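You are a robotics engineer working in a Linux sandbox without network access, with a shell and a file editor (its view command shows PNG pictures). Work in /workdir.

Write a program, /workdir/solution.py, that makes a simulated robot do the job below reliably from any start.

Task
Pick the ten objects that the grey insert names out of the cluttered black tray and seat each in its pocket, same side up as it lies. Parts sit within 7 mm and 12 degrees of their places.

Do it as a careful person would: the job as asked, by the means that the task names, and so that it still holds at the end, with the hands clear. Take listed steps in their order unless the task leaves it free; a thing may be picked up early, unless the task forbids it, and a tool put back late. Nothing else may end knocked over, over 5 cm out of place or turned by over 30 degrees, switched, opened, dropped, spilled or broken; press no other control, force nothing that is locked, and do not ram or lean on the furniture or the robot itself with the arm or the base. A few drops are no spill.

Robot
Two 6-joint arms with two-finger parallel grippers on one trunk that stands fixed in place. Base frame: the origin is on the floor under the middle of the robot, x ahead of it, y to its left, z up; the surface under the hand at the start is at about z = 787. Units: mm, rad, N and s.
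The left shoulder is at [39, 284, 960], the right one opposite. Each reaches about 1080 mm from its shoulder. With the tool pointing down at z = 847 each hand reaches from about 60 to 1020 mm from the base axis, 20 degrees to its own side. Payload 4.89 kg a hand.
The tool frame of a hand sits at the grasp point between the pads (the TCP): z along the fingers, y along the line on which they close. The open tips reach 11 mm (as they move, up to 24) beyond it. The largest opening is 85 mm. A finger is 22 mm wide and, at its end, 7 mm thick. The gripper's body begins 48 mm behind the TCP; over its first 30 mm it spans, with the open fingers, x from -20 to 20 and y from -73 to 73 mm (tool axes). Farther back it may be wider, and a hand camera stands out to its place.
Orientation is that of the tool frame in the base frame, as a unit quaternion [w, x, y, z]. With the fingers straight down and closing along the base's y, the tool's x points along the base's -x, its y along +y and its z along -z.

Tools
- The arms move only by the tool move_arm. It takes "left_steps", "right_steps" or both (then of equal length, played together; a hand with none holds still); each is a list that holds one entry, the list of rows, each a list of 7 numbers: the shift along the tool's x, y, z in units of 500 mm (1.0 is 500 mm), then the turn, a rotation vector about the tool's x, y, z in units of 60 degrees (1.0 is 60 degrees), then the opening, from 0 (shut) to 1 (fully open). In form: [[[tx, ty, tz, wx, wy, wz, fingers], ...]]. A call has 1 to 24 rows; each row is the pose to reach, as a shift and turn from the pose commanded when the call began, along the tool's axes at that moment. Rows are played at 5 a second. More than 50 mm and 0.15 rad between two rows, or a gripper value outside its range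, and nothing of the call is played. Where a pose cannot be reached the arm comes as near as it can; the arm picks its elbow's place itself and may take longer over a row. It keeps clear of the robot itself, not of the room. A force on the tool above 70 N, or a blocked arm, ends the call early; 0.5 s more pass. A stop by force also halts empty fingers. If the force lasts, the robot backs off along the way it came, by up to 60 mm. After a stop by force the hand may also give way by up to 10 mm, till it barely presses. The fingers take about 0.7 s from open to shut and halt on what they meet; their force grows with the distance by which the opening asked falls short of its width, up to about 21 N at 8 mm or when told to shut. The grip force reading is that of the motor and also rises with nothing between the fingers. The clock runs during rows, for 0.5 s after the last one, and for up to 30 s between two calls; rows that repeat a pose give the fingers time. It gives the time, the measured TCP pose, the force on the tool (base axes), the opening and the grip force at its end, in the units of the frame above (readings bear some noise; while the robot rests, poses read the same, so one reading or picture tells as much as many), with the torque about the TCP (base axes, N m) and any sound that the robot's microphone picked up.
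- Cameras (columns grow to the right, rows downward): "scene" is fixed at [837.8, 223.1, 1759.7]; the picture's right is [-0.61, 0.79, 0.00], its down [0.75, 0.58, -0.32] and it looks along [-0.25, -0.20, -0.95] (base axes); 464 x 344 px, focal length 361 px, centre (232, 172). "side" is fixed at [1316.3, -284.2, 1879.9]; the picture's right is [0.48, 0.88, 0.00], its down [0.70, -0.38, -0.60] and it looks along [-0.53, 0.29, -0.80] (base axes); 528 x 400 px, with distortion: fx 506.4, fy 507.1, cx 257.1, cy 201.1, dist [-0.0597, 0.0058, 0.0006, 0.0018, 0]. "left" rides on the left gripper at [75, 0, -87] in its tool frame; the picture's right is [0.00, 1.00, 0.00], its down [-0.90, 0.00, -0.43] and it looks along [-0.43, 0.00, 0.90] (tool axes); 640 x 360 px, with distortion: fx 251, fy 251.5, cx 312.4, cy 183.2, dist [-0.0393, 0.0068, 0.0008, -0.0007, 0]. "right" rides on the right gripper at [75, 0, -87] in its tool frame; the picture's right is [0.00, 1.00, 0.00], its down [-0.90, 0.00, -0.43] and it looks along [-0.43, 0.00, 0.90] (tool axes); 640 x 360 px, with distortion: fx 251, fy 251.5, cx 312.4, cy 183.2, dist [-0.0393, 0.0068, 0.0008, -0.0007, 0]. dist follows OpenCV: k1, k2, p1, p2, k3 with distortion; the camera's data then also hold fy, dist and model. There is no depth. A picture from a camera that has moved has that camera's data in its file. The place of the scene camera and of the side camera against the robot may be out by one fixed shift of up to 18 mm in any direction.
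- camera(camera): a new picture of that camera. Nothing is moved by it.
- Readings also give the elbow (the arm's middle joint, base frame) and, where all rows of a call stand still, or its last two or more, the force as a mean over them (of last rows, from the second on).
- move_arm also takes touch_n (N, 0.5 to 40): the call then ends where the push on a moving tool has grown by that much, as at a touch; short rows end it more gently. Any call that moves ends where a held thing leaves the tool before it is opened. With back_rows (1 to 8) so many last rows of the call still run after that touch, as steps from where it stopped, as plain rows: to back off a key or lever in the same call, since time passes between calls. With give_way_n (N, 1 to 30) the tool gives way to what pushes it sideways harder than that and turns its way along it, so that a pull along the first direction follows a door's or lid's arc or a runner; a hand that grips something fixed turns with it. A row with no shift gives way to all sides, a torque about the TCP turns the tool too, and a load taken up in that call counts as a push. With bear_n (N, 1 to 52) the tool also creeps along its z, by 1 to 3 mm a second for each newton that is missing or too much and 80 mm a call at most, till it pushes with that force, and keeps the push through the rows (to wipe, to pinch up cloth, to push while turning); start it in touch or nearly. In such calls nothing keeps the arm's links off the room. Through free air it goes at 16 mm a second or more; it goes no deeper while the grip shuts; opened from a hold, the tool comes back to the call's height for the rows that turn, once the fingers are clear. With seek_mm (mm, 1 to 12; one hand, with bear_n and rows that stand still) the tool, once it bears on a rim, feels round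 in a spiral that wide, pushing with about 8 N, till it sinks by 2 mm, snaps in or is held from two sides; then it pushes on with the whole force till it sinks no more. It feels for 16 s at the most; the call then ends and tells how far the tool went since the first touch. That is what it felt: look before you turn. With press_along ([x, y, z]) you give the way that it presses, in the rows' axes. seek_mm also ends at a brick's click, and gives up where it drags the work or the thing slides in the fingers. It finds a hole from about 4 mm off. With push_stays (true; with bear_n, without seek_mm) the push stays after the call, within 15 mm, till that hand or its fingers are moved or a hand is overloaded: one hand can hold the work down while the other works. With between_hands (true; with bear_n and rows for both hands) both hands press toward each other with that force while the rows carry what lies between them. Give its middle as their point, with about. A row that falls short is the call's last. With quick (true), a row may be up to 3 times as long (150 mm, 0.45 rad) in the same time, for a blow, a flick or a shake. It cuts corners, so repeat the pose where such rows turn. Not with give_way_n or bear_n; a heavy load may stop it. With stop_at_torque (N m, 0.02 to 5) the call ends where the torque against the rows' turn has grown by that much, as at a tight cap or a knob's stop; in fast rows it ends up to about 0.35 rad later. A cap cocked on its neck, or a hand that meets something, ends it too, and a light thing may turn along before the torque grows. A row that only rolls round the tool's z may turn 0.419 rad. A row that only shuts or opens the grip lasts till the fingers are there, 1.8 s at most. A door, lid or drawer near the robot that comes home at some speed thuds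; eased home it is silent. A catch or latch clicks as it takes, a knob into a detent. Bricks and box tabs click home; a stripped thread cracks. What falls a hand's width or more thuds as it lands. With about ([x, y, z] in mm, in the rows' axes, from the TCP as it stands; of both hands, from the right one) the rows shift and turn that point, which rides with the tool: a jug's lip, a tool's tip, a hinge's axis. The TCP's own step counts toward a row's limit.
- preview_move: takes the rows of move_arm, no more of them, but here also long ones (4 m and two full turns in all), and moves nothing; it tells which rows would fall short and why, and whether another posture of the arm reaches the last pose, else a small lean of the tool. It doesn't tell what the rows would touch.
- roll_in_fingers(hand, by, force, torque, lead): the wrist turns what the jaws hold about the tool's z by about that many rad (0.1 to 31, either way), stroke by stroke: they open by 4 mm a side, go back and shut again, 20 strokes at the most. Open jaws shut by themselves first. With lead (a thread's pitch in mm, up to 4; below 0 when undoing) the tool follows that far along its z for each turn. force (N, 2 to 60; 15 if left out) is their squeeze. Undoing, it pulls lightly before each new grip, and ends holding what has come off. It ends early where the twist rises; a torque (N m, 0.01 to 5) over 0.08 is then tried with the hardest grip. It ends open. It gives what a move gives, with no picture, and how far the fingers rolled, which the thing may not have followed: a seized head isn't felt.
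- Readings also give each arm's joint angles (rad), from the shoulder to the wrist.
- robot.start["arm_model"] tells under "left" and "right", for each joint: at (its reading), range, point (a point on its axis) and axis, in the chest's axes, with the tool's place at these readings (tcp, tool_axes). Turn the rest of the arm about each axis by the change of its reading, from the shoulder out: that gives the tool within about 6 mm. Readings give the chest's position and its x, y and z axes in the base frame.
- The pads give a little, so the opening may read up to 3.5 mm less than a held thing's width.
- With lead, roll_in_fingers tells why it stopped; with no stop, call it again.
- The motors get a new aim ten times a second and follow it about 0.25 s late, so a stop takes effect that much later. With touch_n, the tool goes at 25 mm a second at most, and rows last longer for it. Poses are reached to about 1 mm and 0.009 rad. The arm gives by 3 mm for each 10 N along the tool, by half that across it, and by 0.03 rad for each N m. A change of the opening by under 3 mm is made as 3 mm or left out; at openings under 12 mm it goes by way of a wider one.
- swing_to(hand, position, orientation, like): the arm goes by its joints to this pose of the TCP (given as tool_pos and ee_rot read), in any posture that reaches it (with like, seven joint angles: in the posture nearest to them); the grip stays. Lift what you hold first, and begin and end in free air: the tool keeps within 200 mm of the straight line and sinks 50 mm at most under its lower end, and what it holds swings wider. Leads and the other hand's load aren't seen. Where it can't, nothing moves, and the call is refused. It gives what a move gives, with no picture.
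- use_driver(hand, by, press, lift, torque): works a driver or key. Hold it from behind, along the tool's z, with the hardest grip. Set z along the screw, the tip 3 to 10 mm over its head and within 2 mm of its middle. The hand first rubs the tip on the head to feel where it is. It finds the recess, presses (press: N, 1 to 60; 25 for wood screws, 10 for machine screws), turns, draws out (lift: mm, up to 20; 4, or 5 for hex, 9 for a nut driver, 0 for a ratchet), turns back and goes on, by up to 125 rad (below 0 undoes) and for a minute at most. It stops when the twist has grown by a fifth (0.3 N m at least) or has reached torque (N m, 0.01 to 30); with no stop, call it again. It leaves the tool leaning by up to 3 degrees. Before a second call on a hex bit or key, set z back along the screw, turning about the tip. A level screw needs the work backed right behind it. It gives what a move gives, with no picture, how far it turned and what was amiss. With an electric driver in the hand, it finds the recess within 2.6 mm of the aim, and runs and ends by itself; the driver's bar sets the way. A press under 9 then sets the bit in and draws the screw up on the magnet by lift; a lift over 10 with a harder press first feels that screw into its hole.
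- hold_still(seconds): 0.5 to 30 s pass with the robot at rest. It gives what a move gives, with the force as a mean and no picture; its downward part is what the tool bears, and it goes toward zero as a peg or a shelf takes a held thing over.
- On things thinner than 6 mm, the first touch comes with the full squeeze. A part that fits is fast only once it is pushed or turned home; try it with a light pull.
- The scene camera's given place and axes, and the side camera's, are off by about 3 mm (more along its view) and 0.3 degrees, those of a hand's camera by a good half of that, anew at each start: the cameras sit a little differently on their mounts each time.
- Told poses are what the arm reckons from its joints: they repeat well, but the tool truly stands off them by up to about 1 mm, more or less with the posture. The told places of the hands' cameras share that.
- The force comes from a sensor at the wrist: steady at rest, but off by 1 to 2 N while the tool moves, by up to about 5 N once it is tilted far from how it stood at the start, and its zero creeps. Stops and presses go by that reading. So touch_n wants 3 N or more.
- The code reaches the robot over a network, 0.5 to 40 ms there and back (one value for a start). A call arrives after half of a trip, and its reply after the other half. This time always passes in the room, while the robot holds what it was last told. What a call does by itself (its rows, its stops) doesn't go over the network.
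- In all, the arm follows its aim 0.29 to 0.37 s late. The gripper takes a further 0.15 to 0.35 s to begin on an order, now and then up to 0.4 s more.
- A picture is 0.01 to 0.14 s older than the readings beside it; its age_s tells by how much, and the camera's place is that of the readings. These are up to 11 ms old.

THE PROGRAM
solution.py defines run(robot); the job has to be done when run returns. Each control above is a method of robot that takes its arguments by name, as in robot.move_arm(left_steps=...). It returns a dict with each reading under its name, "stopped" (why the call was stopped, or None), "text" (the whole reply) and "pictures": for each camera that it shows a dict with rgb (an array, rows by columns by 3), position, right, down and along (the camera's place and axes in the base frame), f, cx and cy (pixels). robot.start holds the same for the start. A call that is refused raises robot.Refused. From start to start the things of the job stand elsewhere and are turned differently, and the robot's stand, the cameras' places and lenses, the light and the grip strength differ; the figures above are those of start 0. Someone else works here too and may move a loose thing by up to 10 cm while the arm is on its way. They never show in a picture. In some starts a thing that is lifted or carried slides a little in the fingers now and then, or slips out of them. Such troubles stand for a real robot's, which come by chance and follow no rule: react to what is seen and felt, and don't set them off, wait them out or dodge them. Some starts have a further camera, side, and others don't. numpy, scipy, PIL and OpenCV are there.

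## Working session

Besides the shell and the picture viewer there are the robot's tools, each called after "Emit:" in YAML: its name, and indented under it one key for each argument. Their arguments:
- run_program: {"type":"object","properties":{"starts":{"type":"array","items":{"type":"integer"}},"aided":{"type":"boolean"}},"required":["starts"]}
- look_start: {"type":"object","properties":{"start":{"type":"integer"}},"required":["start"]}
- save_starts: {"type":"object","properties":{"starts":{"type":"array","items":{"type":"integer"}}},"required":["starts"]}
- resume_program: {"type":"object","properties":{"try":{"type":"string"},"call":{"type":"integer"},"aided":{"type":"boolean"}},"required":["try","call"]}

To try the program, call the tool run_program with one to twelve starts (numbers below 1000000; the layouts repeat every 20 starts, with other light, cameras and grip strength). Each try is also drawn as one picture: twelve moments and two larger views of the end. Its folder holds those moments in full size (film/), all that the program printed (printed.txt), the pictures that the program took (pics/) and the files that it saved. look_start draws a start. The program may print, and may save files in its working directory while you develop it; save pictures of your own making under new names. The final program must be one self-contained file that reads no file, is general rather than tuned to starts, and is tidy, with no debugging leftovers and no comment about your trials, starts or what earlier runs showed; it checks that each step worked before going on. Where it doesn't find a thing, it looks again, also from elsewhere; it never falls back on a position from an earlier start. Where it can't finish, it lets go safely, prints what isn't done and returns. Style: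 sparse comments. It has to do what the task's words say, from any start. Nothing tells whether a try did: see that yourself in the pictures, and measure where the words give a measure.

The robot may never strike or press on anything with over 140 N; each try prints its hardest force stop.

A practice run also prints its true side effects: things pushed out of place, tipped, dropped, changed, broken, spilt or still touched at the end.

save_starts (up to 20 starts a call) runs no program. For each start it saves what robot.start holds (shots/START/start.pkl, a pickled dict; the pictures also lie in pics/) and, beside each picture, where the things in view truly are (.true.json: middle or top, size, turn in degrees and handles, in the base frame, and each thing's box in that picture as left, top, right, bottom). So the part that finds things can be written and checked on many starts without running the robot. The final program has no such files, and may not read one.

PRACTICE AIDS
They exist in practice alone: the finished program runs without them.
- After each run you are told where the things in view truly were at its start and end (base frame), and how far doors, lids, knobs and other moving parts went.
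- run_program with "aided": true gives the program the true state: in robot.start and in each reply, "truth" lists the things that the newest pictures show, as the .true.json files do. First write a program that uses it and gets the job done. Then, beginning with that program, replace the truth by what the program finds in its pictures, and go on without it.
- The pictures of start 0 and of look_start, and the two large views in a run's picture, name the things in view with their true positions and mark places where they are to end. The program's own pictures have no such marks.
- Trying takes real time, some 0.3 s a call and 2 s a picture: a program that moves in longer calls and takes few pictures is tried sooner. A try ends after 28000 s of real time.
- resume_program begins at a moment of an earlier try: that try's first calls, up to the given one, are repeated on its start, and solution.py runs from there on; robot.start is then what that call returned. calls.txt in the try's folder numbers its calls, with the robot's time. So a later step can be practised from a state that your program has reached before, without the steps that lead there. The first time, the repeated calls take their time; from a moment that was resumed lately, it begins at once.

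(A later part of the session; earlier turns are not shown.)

```bash
cd /workdir/dev; for s in 1003 1007 1012 1002 1005; do echo "=== $s"; awk '/=== tape call/{f++} f>1' ../runs/024_start$s/log.txt | grep -v "stamp\|figure\|step b" | grep "^PLAN\|FIT check\|FIT mark\|^SEARCH\|^tape\|^FLIP\|^BACK\|TOUCH\|thud" | sed 's/goal.*//; s/ d\[.*\] TRUE/ TRUE/; s/stopped in row.*TOUCH.*/TOUCH/' | cut -c1-170 | head -24; done
```

```text
=== 1003
PLAN tape cost 14.8 left grip(0, 0, 6.5) tilt 0 yaw -30 op 60 side [0. 0. 0.] 
   #175 448s l feel<lower n12 [341.4, -0.7, 823.1] w42.7 g43.0 F[0.0, 0.2, 0.7] TOUCH
FIT check tape v[178] s0.94 at [340.8   0.4 798.3] [180.   -0.2   0.1] TRUE [340.0, 0.0, 800.0] yaw -91.0 tilt 0 z [787.0, 812.0]
PLAN tape cost 12.9 right grip(0, 0, 6.5) tilt 42 yaw 75 op 60 side [0. 0. 0.] 
   #190 496s r feel<lower n12 [354.8, 134.8, 821.7] w44.4 g41.6 F[2.1, 1.3, 0.0] TOUCH
FIT check tape v[193] s0.57 at [341.9 127.1 809.2] [ 92.3 -24.1 -57.6] TRUE [345.0, 130.0, 809.0] yaw -29.0 tilt 102 z [777.0, 841.0]
PLAN tape cost 6.9 right grip(0, 0, 15) tilt 7 yaw 38 op 60 side [0. 0. 0.] 
   #203 528s r feel<lower n12 [337.2, -2.0, 825.4] w44.8 g42.4 F[-0.5, 0.6, 0.9] TOUCH
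FIT check tape v[206] s0.71 at [341.5   3.  809.3] [ 91.6  -0.6 -35.9] TRUE [343.0, 6.0, 809.0] yaw 2.0 tilt 102 z [777.0, 841.0]
PLAN tape cost 5.3 right grip(0, 0, 15) tilt 43 yaw 64 op 60 side [0. 0. 0.] 
   #216 556s r feel<lower n12 [306.7, 110.8, 817.8] w44.4 g42.1 F[1.2, 2.3, -1.4] TOUCH
FIT check tape v[219] s0.98 at [298.6  97.8 798.7] [ -0.2   0.1 -45. ] TRUE [299.0, 100.0, 800.0] yaw 39.0 tilt 180 z [787.0, 812.0]
PLAN tape cost 0.6 left grip(0, 0, 15) tilt 0 yaw -45 op 60 side [0. 0. 0.] 
FIT check tape v[232] s0.88 at [695.8 164.1 818.3] [-0.  -0.  -0.2] TRUE [692.0, 162.0, 818.0] yaw 82.0 tilt 180 z [806.0, 830.0]
FLIPPED tape  TRUE [692.0, 162.0, 818.0] yaw 82.0 tilt 180 z [806.0, 830.0]
FIT mark button v234 up 1 0.13
FIT mark button v236 up 1 0.16
PLAN tape cost 14.8 left grip(0, 0, 6.5) tilt 0 yaw -30 op 60 side [0. 0. 0.] 
   #246 627s l feel<lower n12 [361.3, 0.1, 822.3] w44.1 g42.2 F[-0.4, 0.5, 0.9] TOUCH
FIT check tape v[249] s0.96 at [360.7   0.6 798.4] [179.9  -0.1   0.1] TRUE [359.0, 1.0, 800.0] yaw 86.0 tilt 180 z [787.0, 812.0]
FIT mark button v251 up 1 0.15
FIT mark button v253 up 1 0.08
PLAN tape cost 12.9 right grip(0, 0, 6.5) tilt 42 yaw 75 op 60 side [0. 0. 0.] 
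FIT check tape v[268] s0.65 at [303.9  92.3 809.3] [ 93.6   9.5 -49.2] TRUE [304.0, 93.0, 809.0] yaw 142.0 tilt 102 z [775.0, 842.0]
=== 1007
PLAN tape cost 14.8 left grip(0, 0, 6.5) tilt 0 yaw -15 op 60 side [0. 0. 0.] 
FIT check tape v[208] s1.00 at [467.4 -24.3 798.3] [-179.8    4.1   -0.2] TRUE [467.0, -24.0, 800.0] yaw -90.0 tilt 0 z [787.0, 812.0]
PLAN tape cost 12.0 right grip(0, 0, 6.5) tilt 42 yaw 27 op 60 side [0. 0. 0.] 
   #215 579s r feel<grasp n1 [455.6, -27.9, 819.1] w60.5 g0.1 F[-1.5, -0.1, 0.1] TOUCH
   #220 590s r feel<lower n12 [422.6, 88.5, 822.2] w43.2 g21.7 F[1.7, 0.3, 1.3] TOUCH
FIT check tape v[223] s0.51 at [414.   77.5 809.2] [100.5   0.8 -79.7] TRUE [414.0, 77.0, 809.0] yaw -46.0 tilt 102 z [779.0, 839.0]
SEARCH tape v[225, 227] s0.94 [421.4  83.2 806.4  89.8   7.  -88.8] 0.2s TRUE [414.0, 77.0, 809.0] yaw -46.0 tilt 102 z [779.0, 839.0]
PLAN tape cost 4.7 right grip(0, 0, 15) tilt 32 yaw 41 op 60 side [0. 0. 0.] 
   #237 622s r feel<lower n12 [470.0, -88.9, 815.6] w44.8 g21.2 F[0.9, -0.2, 2.2] TOUCH
FIT check tape v[240] s0.99 at [ 468.  -101.8  798.7] [ -0.3  -0.  -75. ] TRUE [468.0, -100.0, 800.0] yaw 1.0 tilt 180 z [787.0, 812.0]
FIT mark button v242 up 1 0.14
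FIT mark button v244 up 1 0.11
PLAN tape cost 11.9 right grip(0, 0, 6.5) tilt 42 yaw 30 op 60 side [0. 0. 0.] 
   #255 668s r feel<lower n12 [480.4, 36.6, 820.5] w44.8 g21.5 F[1.4, 0.5, 1.3] TOUCH
FIT check tape v[258] s0.61 at [464.8  24.  809.3] [ 72.7 -54.8 -22.8] TRUE [464.0, 22.0, 809.0] yaw -40.0 tilt 102 z [775.0, 843.0]
PLAN tape cost 5.3 right grip(0, 0, 15) tilt 43 yaw 36 op 60 side [0. 0. 0.] 
   #268 697s r feel<lower n12 [417.4, -69.5, 814.7] w44.8 g21.7 F[1.9, 0.3, -0.7] TOUCH
FIT check tape v[271] s0.83 at [406.1 -76.  798.6] [ -0.2   0.2 -30. ] TRUE [407.0, -75.0, 800.0] yaw -97.0 tilt 0 z [787.0, 812.0]
FIT mark button v273 up 1 0.54
FIT mark button v275 up 1 0.48
PLAN tape cost 0.4 left grip(0, 0, 15) tilt 0 yaw -45 op 60 side [0. 0. 0.] 
FIT check tape v[288] s0.94 at [796.5 163.8 818.1] [0.  0.  0.1] TRUE [795.0, 164.0, 818.0] yaw -68.0 tilt 0 z [806.0, 830.0]
FLIPPED tape  TRUE [795.0, 164.0, 818.0] yaw -68.0 tilt 0 z [806.0, 830.0]
FIT mark button v290 up 1 0.71
=== 1012
PLAN tape cost 15.0 left grip(0, 0, 6.5) tilt 0 yaw -15 op 60 side [0. 0. 0.] 
   #171 445s l feel<lower n11 [376.3, 24.8, 822.9] w42.5 g20.9 F[0.7, 0.3, 1.7] TOUCH
FIT check tape v[174] s0.94 at [376.2  24.9 798.5] [-179.8    5.6   -0.1] TRUE [377.0, 24.0, 800.0] yaw -92.0 tilt 0 z [787.0, 812.0]
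PLAN tape cost 12.1 right grip(0, 0, 6.5) tilt 50 yaw 56 op 60 side [0. 0. 0.] 
   #186 490s r feel<lower n12 [371.2, 134.0, 823.1] w44.4 g20.6 F[-0.2, -2.7, -0.7] TOUCH
FIT check tape v[189] s0.73 at [371.7 149.9 809. ] [-91.7   0.  -35.3] TRUE [370.0, 147.0, 809.0] yaw 3.0 tilt 102 z [777.0, 841.0]
PLAN tape cost 5.9 left grip(0, 0, 15) tilt 43 yaw -110 op 60 side [0. 0. 0.] 
SEARCH tape v[197, 199] s0.93 [365.1 136.5 806.8 -79.8  -5.9 -41.2] 0.2s TRUE [370.0, 147.0, 809.0] yaw 3.0 tilt 102 z [777.0, 841.0]
tape: it is not where it seemed to be
PLAN tape cost 4.5 right grip(0, 0, 15) tilt 42 yaw 70 op 60 side [0. 0. 0.] 
   #210 546s r feel<lower n12 [371.3, 16.6, 817.1] w44.4 g20.9 F[-0.6, -1.6, -0.7] TOUCH
FIT check tape v[213] s0.84 at [378.   27.5 799.4] [  0.6   0.1 -60. ] d[ 2.1  2.7  0.4  0.6 -0.2  0. ]
FIT mark button v215 up 1 0.05
FIT mark button v217 up 1 0.14
PLAN tape cost 11.8 left grip(0, 0, 15) tilt 32 yaw -60 op 60 side [0. 0. 0.] 
   #229 599s l feel<lower n12 [335.8, 114.0, 817.7] w44.9 g20.5 F[0.5, 0.3, 2.6] TOUCH
FIT check tape v[232] s0.68 at [333.  129.2 809.4] [-77.1  60.6  68.1] TRUE [335.0, 131.0, 809.0] yaw 19.0 tilt 102 z [775.0, 843.0]
SEARCH tape v[235, 237] s0.95 [335.3 117.9 811.4 -93.1  53.4  54. ] 0.2s TRUE [335.0, 131.0, 809.0] yaw 19.0 tilt 102 z [775.0, 843.0]
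PLAN tape cost 7.1 right grip(0, 0, 15) tilt 56 yaw 96 op 60 side [0. 0. 0.] 
   #250 643s r feel<lower n12 [372.6, 13.8, 821.2] w44.4 g20.2 F[-0.2, -2.7, 1.2] TOUCH
   #252 645s r feel<lower n4 [373.7, 15.7, 814.4] w44.4 g20.4 F[-0.6, -2.8, -1.0] TOUCH
FIT check tape v[255] s0.56 at [377.5  28.3 798.8] [-0. -0. 60.] d[ 1.5  3.3 -0.2 -0.  -0.  -0. ]
FIT mark button v257 up 1 0.66
FIT mark button v259 up 1 0.56
=== 1002
PLAN tape cost 14.8 left grip(0, 0, 6.5) tilt 0 yaw -15 op 60 side [0. 0. 0.] 
   #210 525s l feel<lower n11 [499.6, 24.8, 822.6] w42.9 g24.7 F[-0.5, 0.1, 1.0] TOUCH
FIT check tape v[213] s0.93 at [500.8  24.4 798.6] [179.8   5.5   0. ] TRUE [501.0, 24.0, 800.0] yaw -93.0 tilt 0 z [787.0, 812.0]
PLAN tape cost 12.0 right grip(0, 0, 6.5) tilt 50 yaw 33 op 60 side [0. 0. 0.] 
   #225 570s r feel<lower n12 [487.2, 138.6, 822.2] w44.5 g24.5 F[-0.8, -2.0, 1.1] TOUCH
FIT check tape v[228] s0.79 at [499.5 147.5 808.9] [-100.9    0.5  -80.8] TRUE [496.0, 145.0, 809.0] yaw -39.0 tilt 102 z [776.0, 843.0]
PLAN tape cost 5.4 left grip(0, 0, 15) tilt 50 yaw 33 op 60 side [0. 0. 0.] 
   #240 605s l feel<lower n11 [496.8, 25.2, 820.7] w44.5 g23.9 F[0.3, 0.2, 1.8] TOUCH
FIT check tape v[243] s0.85 at [507.7  25.3 799.2] [   0.5   -0.1 -135. ] TRUE [505.0, 25.0, 800.0] yaw -29.0 tilt 180 z [787.0, 812.0]
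SEARCH tape v[245, 247] s0.81 [ 505.7   24.3  787.    -0.    -0.  -134.8] 0.2s TRUE [505.0, 25.0, 800.0] yaw -29.0 tilt 180 z [787.0, 812.0]
FIT mark button v249 up 1 0.11
FIT mark button v251 up 1 0.11
PLAN tape cost 12.0 right grip(0, 0, 6.5) tilt 50 yaw 15 op 60 side [0. 0. 0.] 
   #263 660s r feel<lower n12 [489.3, 139.0, 822.2] w44.8 g24.9 F[-1.5, -1.8, 0.7] TOUCH
FIT check tape v[266] s0.86 at [495.5 162.8 809.5] [-45.1  78.5  11.6] TRUE [496.0, 165.0, 809.0] yaw -9.0 tilt 102 z [781.0, 837.0]
SEARCH tape v[268, 270] s0.93 [485.6 157.6 810.5 -52.4  86.6   0.8] 0.2s TRUE [496.0, 165.0, 809.0] yaw -9.0 tilt 102 z [781.0, 837.0]
PLAN tape cost 6.9 left grip(0, 0, 15) tilt 56 yaw 32 op 60 side [0. 0. 0.] 
   #282 700s l feel<lower n12 [489.4, 24.5, 814.9] w44.5 g24.5 F[0.8, 0.8, 1.1] TOUCH
FIT check tape v[285] s0.97 at [500.3  24.5 799.2] [  0.3  -1.  -30. ] TRUE [500.0, 25.0, 800.0] yaw -170.0 tilt 0 z [787.0, 812.0]
FIT mark button v287 up 1 0.53
FIT mark button v289 up 1 0.46
PLAN tape cost 0.5 left grip(0, 0, 15) tilt 1 yaw -45 op 60 side [0. 0. 0.] 
FIT check tape v[301] s0.71 at [895.5 263.6 818.2] [-0.1 -0.   0.1] TRUE [894.0, 259.0, 818.0] yaw -140.0 tilt 0 z [806.0, 830.0]
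FLIPPED tape  TRUE [894.0, 259.0, 818.0] yaw -140.0 tilt 0 z [806.0, 830.0]
=== 1005
PLAN tape cost 14.7 left grip(0, 0, 6.5) tilt 0 yaw -15 op 60 side [0. 0. 0.] 
   #105 247s l feel<lower n11 [502.1, -0.6, 823.7] w43.2 g32.4 F[0.6, 0.1, 1.6] TOUCH
FIT check tape v[108] s0.97 at [501.2  -0.3 798.5] [179.8   4.9   0.1] TRUE [500.0, 0.0, 800.0] yaw -87.0 tilt 0 z [787.0, 812.0]
PLAN tape cost 12.0 right grip(0, 0, 6.5) tilt 50 yaw 33 op 60 side [0. 0. 0.] 
   #120 301s r feel<lower n12 [487.7, -136.6, 822.6] w43.9 g32.5 F[0.9, 0.4, 1.0] TOUCH
FIT check tape v[123] s0.75 at [ 497.1 -124.5  808.9] [-101.4    2.   -82.1] TRUE [495.0, -126.0, 809.0] yaw -50.0 tilt 102 z [777.0, 841.0]
PLAN tape cost 5.3 right grip(0, 0, 15) tilt 50 yaw 31 op 60 side [0. 0. 0.] 
   #134 329s r feel<lower n12 [496.0, -1.9, 819.6] w44.5 g32.6 F[0.7, 0.1, -0.5] TOUCH
FIT check tape v[137] s0.88 at [504.8   2.1 799.2] [   0.2    0.  -105. ] d[ 4.8  2.1  0.2  0.1 -0.1  0. ]
SEARCH tape v[139, 141] s0.93 [ 504.4    0.8  787.     0.    -0.  -105.1] 0.2s
FIT mark button v143 up 1 0.08
FIT mark button v145 up 1 0.12
PLAN tape cost 12.0 right grip(0, 0, 6.5) tilt 50 yaw 30 op 60 side [0. 0. 0.] 
   #156 381s r feel<lower n12 [487.1, -136.6, 822.5] w44.5 g32.6 F[0.2, 0.0, 0.2] TOUCH
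FIT check tape v[159] s0.96 at [ 498.8 -127.8  808.3] [-53.   72.2  -2.1] TRUE [499.0, -128.0, 810.0] yaw -54.0 tilt 79 z [780.0, 839.0]
PLAN tape cost 5.2 left grip(0, 0, 15) tilt 56 yaw 31 op 60 side [0. 0. 0.] 
FIT check tape v[172] s0.87 at [899.5 363.3 818.4] [ 0.3 -0.2  0.2] TRUE [898.0, 363.0, 818.0] yaw -70.0 tilt 0 z [806.0, 830.0]
FIT mark button v174 up 1 0.60
FIT mark button v176 up 1 0.62
FLIPPED tape  TRUE [898.0, 363.0, 818.0] yaw -70.0 tilt 0 z [806.0, 830.0]
FIT mark button v178 up 1 0.57
FIT mark button v180 up 1 0.60
BACK tape  TRUE [898.0, 363.0, 818.0] yaw -70.0 tilt 0 z [806.0, 830.0]
FIT check tape v[182, 184, 186, 188] s0.88 at [898.8 363.1 818.7] [ 0.3 -0.2  0.1] TRUE [898.0, 363.0, 818.0] yaw -70.0 tilt 0 z [806.0, 830.0]
```

View /workdir/runs/024_start1012/film.png

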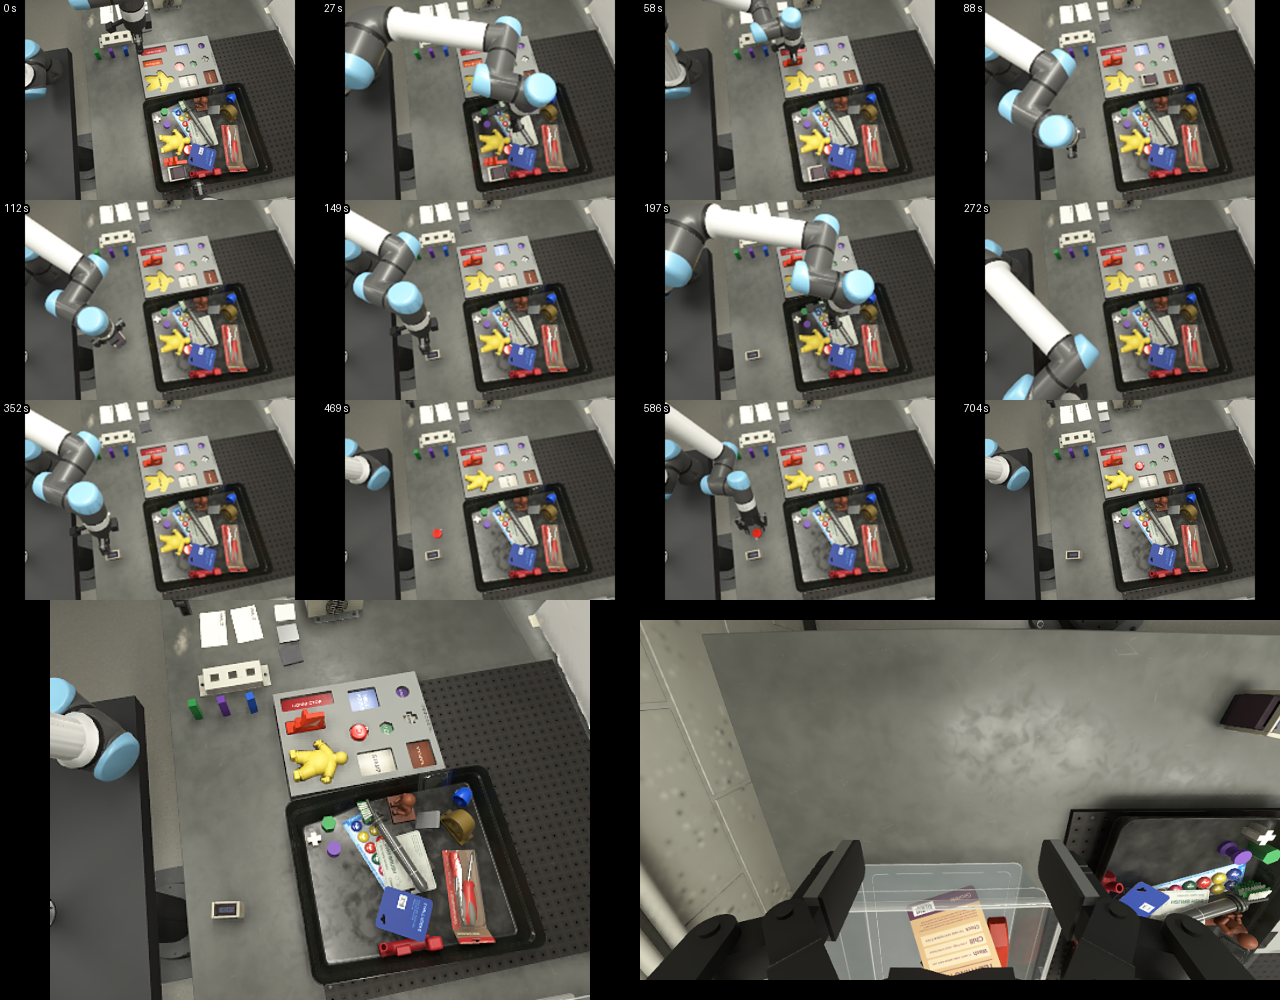

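```bash
cd /workdir && wc -l src/*.py && cat src/b_models.py
```

```text
  306 src/a_geom.py
  157 src/b_models.py
  356 src/c_vision.py
  177 src/d_arm.py
  466 src/e_plan.py
  550 src/f_job.py
 2012 total


# ---------------------------------------------------------------- the kit

CARD, CARD_SIZE = np.array([-2.5, -1.5, 35.1]), np.array([112.0, 94.0, 0.0])
BLISTER, BLISTER_SIZE = CARD + (7, 5, 0), np.array([55.0, 47.0, 0.0])

# The parts as they sit in their pockets. What is "clear" takes up room but is not looked for.
SHAPES = {
    "spool": Shape(purple=[lathe((16, 0), (16, 6)), lathe((9, 5), (9, 31)), lathe((16, 30), (16, 36))]),
    "cross": Shape(white=[box(-16, 16, -6, 6, 0, 30), box(-6, 6, -16, 16, 0, 30)]),
    "hex": Shape(green=[prism(polygon(18, 6, 30), 0, 34)]),
    "tape": Shape(red=[lathe((17.5, 0), (21, 1.5), (22.5, 5), (22.5, 17), (21.6, 20.5), (19, 23), (15.5, 24))]),
    "statuette": Shape(brown=[
        box(-28.5, 28.5, -34.5, 34.5, 0, 13.5), lathe((19.5, 13), (13.5, 52)) + 6.5 * X,
        ball((6.5, 0, 49.5), (14, 19.5, 6.5)), ball((5.5, 0, 72), (15.5, 15.5, 15.5)),
        *both_sides(rod((7.5, 19, 52), (2.5, 21, 34), 5.5, 5.5), rod((2.5, 21, 36), (-20, 11, 36), 5, 5),
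                    pebble((-12, 11, 22), (30, 10, 20), 3))]),
    "step block": Shape(orange=[
        box(-49, 10, -16.5, 16.5, 0, 16.5), box(-23, 10, -4, 16.5, 0, 31.5),
        prism([(-7.5, 0), (-4, 55.5), (1, 67), (10, 67), (10, 0)], -4, 16.5, axis=1),
        prism([(-40, 0), (-27, 35.5), (-13, 40), (49, 40), (49, 0)], -16.5, -3, axis=1),
        prism([(-31.3, 0), (3, 75), (49, 75), (49, 0)], -16.5, -3, axis=1)]),
    "figure": Shape(yellow=[
        ball((-1, 0, 21), (42.5, 31.5, 21)), ball((27.5, 0, 19.5), (14, 32, 14.5)),
        ball((55, 0, 21.5), (16.5, 16, 16)), rod((34, 0, 21.5), (50, 0, 21.5), 13, 13),
        *both_sides(rod((-2, 10.5, 19), (-57, 25.5, 16), 19, 15.5), pebble((-64, 29, 18), (14.5, 23.5, 33), 4),
                    rod((25, 15.5, 19.5), (11.5, 45, 20.5), 13.5, 10), pebble((7.5, 53, 20.5), (15.5, 13, 8.5), 3),
                    rod((7, 49, 24), (-5.5, 49, 20.5), 2.8, 2.8))]),
    "connector": Shape(crimson=[
        rod((-60, 1.5, 13), (45, -0.5, 12.5), 13.2, 13.2), rod((-43, 2.5, 19), (-59, 9, 44.5), 9.5, 9.5),
        pebble((-15.5, -6.5, 23.5), (31.5, 17, 16.5), 3), pebble((52.5, -5, 24.5), (31.5, 26, 46), 6),
        pebble((37.5, 8, 6), (31, 14, 12), 2), pebble((-59.5, 1.5, 12), (13, 27, 24), 4)]),
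    "stamp": Shape(
        white=[*both_sides(prism([(-34.5, 0), (-34.5, 36), (-1, 35.5), (31, 31), (31, 2.5), (-1, 0)], 24.5, 30, 1)),
               box(-34.5, -25.5, -26, 26, 32, 36), box(-34.5, -25.5, -26, 26, 0, 4)],
        plum=[prism([(-14, 1), (-14, 34.5), (35, 33), (35, 0)], -23.5, 23.5, axis=1)],
        clear=[box(35, 43, -22.5, 22.5, 2, 31), box(-23, -14, -19, 19, 4, 30)]),
    "hook pack": Shape(blue=[prism(rounded(*CARD_SIZE[:2], 9), 0.4, 0.9) + CARD],
                       clear=[prism(rectangle(*BLISTER_SIZE[:2]), -CARD[2], -0.6) + BLISTER]),
}

# Turns about z, in degrees, that leave a part as it was.
SYMMETRY = {"spool": 15, "tape": 15, "hex": 60, "cross": 90}
ROUND = ("spool", "tape")
TWO_FACED = (*SYMMETRY, "stamp")
PACK = "hook pack"
UNDER_CARD = Shape(clear=[prism(rounded(*CARD_SIZE[:2], 9), -CARD[2], 0.9) + CARD])

# Where the pads close, along which axis, on what width, how far the tips pass that point, and how poor a grip it is.
Grip = namedtuple("Grip", "centre axis width depth cost")
GRIPS = {
    "spool": [Grip((0, 0, 30), Y, 32, 12, 0), Grip((0, 0, 32), Y, 32, 6, 0.5), Grip((6, 0, 18), Z, 36, 5, 1)],
    "cross": [Grip((0, 0, 25), Y, 32, 9, 0), Grip((0, 0, 25), unit(X + Y), 31, 6, 1), Grip((6, 0, 15), Z, 30, 5, 1)],
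    "hex": [Grip((0, 0, 26), X, 31, 9, 0), Grip((0, 0, 26), Y, 36, 5, 0.8), Grip((6, 0, 17), Z, 34, 5, 1)],
    "tape": [Grip((0, 0, 15), Y, 44.5, 6, 0), Grip((6, 0, 15), Y, 44.5, 6, 0.4), Grip((0, 0, 17.5), Y, 44.5, 5, 0.7),
             Grip((8, 0, 12), Z, 24, 7, 1), Grip((0, 0, 6.5), Y, 44.5, 5, 1.5)],
    "statuette": [Grip((5, 0, 46), Y, 52, 8, 0), Grip((6.5, 0, 48), X, 28, 6, 1.5),
                  *(Grip((5.5, 0, 72), turn(Z, heading) @ Y, 31, 9, 2) for heading in range(0, 180, 30))],
    "step block": [Grip((3, 0, 58), Y, 33, 11, 0), Grip((27, -9.7, 64), Y, 13.7, 10, 1), Grip((0, 0, 10), Y, 33, 8, 2),
                   Grip((24, -9.7, 68), X, 49, 8, 3), Grip((3, 8, 52), X, 14.5, 5, 3)],
    "figure": [Grip((-17, 0, 20), Y, 69, 6, 0), Grip((55, 0, 22), Y, 32, 7, 4),
               *(Grip((-3, 10 * side, 21), Z, 41, 8, 4) for side in (1, -1))],
    "connector": [Grip((11, 0, 15), Y, 27, 7, 0), Grip((-12, -6.5, 29), Y, 18, 3.5, 3), Grip((50, -5, 40), Y, 26, 9, 1),
                  Grip((11, 0, 12.7), Z, 27, 6, 1), Grip((52.5, -5, 38), X, 31.5, 9, 2.5)],
    "stamp": [Grip((7, 0, 28), Y, 60, 11, 0), Grip((7, 0, 29), Y, 60, 6, 0.5), Grip((7, 0, 7), Y, 60, 6, 1),
              *(Grip((-2, 19 * side, 17.5), Z, 35, 8, 2) for side in (1, -1))],
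    # For the pack, the axis points in from the edge of its card.
    "hook pack": [Grip(CARD + edge + aside * CARD_SIZE * np.cross(Z, inward), inward, 0.8, depth, cost + 7 * abs(aside))
                  for edge, inward, depth, cost in (((-55, 3, 0), X, 22, 0), ((4, -46, 0), Y, 19, 1),
                                                    ((55, 3, 0), -X, 15, 2), ((4, 46, 0), -Y, 13, 2.5))
                  for aside in (0, -0.13, 0.13, -0.26, 0.26, -0.38, 0.38)],
}
BLISTER_GRIPS = [Grip(BLISTER - 17 * Z, Y, 48, 6, 0), Grip(BLISTER - 17 * Z, X, 56, 6, 1)]

FIGURE_POCKET = symmetric([
    (74, 2.8), (68.5, 13), (57.4, 18.8), (51.5, 18.6), (46.2, 16.7), (42.5, 18.2), (25.8, 49.3), (19.5, 53.7),
    (17.5, 59.7), (14.3, 62.2), (0.5, 62.4), (-9, 53.2), (-10.5, 47.2), (-4.3, 40), (-4.5, 37.5), (-7.5, 35.5),
    (-13.4, 35.4), (-43.5, 41.8), (-49.8, 44.3), (-56, 43), (-68, 44.3), (-72.2, 42), (-74.3, 39), (-73.7, 18.2),
    (-66.3, 13), (-62.2, 7.4), (-52, 3.7), (-50, 0.5)])

# Each pocket's middle on the insert, its outline and the colour of its floor.
Pocket = namedtuple("Pocket", "centre outline colour")
POCKETS = {
    "spool": Pocket((150, 92), polygon(18.5, 24), "purple"),
    "cross": Pocket((150, 10), plus(36.6, 16.6), "white"),
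    "hex": Pocket((80, -8), polygon(20.4, 6, 30), "green"),
    "tape": Pocket((5, -8), polygon(26.2, 32), "red"),
    "statuette": Pocket((150, -98), rectangle(63.6, 75.6), "brown"),
    "step block": Pocket((-130, 40), rectangle(104.6, 39.6), "orange"),
    "figure": Pocket((-112, -72), FIGURE_POCKET, "yellow"),
    "connector": Pocket((-112, 112), rectangle(142.6, 42.6), "crimson"),
    "stamp": Pocket((32, -98), rectangle(93.6, 66.6), "white"),
    "hook pack": Pocket((40, 90), rectangle(77.6, 65.6), "blue"),
}

TABLE_Z, BOARD_Z, FLOOR_Z, POCKET_Z, INSERT_Z, RIM_Z, CLUTTER_Z = 787.0, 800.0, 803.0, 806.0, 819.0, 862.0, 890.0
INSERT_EDGE = rectangle(400, 300)
BOARD_FRONT, BOARD_SIDES = -205.0, (-640.0, 130.0)
TRAY_FLOOR, TRAY_SLOPE, TRAY_TAPER = np.array([215.0, 178.0]), 0.5, 1.4e-4
TRAY_EDGE = np.array([(x, y * (1 + TRAY_TAPER * x)) for x, y in rounded(501, 418.7, 33)])
INSERT = Outline([INSERT_EDGE] + [pocket.outline[::-1] + pocket.centre for pocket in POCKETS.values()],
                 "grey", 4, INSERT_Z - POCKET_Z)
POCKET_FLOORS = [Shape(**{pocket.colour: [prism(pocket.outline + pocket.centre, POCKET_Z - INSERT_Z, -10)]})
                 for pocket in POCKETS.values()]
TRAY = Outline([TRAY_EDGE], "black", 8)


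# ---------------------------------------------------------------- the gripper, in its tool frame

WIDEST = 85.0
CAMERA_MOUNT = pose((75, 0, -87), turn(Y, -25.5) @ turn(Z, 90))

# The open fingers' outline as their own camera sees it, drawn on a plane through them.
FINGER_PLANE = pose((6, 0, 0), np.array([Z, Y, -X]).T)
FINGERS = Outline([symmetric([
    (-70, 9), (-39.5, 36.5), (-39.3, 34.2), (-10.5, 34.2), (-3.6, 36.4), (12.1, 43.1), (14.4, 44.9), (14.3, 52.7),
    (5.4, 52.7), (5.4, 55), (0.6, 56.9), (-22.8, 56.9), (-25.2, 60.1), (-27.8, 61.2), (-30.4, 61.3), (-32.8, 68.2),
    (-30.3, 71.5), (-29.7, 75.2), (-31.2, 78.7), (-33.6, 80.6), (-36.8, 81), (-70, 77)])], "black", 1.5)


def tip_length(opening):
    """How far the finger tips reach beyond the TCP."""
    return np.sqrt(57.15 ** 2 - (opening / 2 - 4.9) ** 2) - 32.3


@lru_cache(maxsize=None)
def finger_solids(opening):
    gap, tip = opening / 2, tip_length(opening)
    knuckle = (0, np.interp(gap, (0, 17, 42), (54, 58, 61)), np.interp(gap, (0, 17, 42), (-62, -74, -90)))
    joint = prism(polygon(8, 8), -14, 14, axis=0)
    return [box(-20, 20, -40, 40, -100, -62)] + both_sides(
        box(-11, 11, gap, gap + 7, tip - 38, tip), box(-8, 8, gap + 7, gap + 13, tip - 38, tip - 8),
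        prism([(gap, tip - 38), (gap + 15, tip - 38), (gap + 31, tip - 48), (20, -88), (6, -80)], -17, 17, axis=0),
        np.vstack([joint + (0, gap + 24, tip - 48), joint + knuckle]))


WRIST_SOLIDS = [box(37, 100, -15, 15, -125, -80), box(-54, -28, -20, 20, -120, -80),
                lathe((38, -90), (42, -240), sides=12)]


def wire_points(solids, spacing):
    """Points along the edges of solids and across their faces."""
    points = []
    for corners in solids:
        for triangle in corners[ConvexHull(corners).simplices]:
            for a, b in zip(triangle, np.roll(triangle, 1, 0)):
                points.append(np.linspace(a, b, 2 + int(np.linalg.norm(a - b) / spacing)))
    return np.unique(np.vstack(points).round(1), axis=0)


WRIST_POINTS = wire_points(WRIST_SOLIDS, 16)


@lru_cache(maxsize=None)
def finger_points(opening):
    return wire_points(finger_solids(opening), 9)
```

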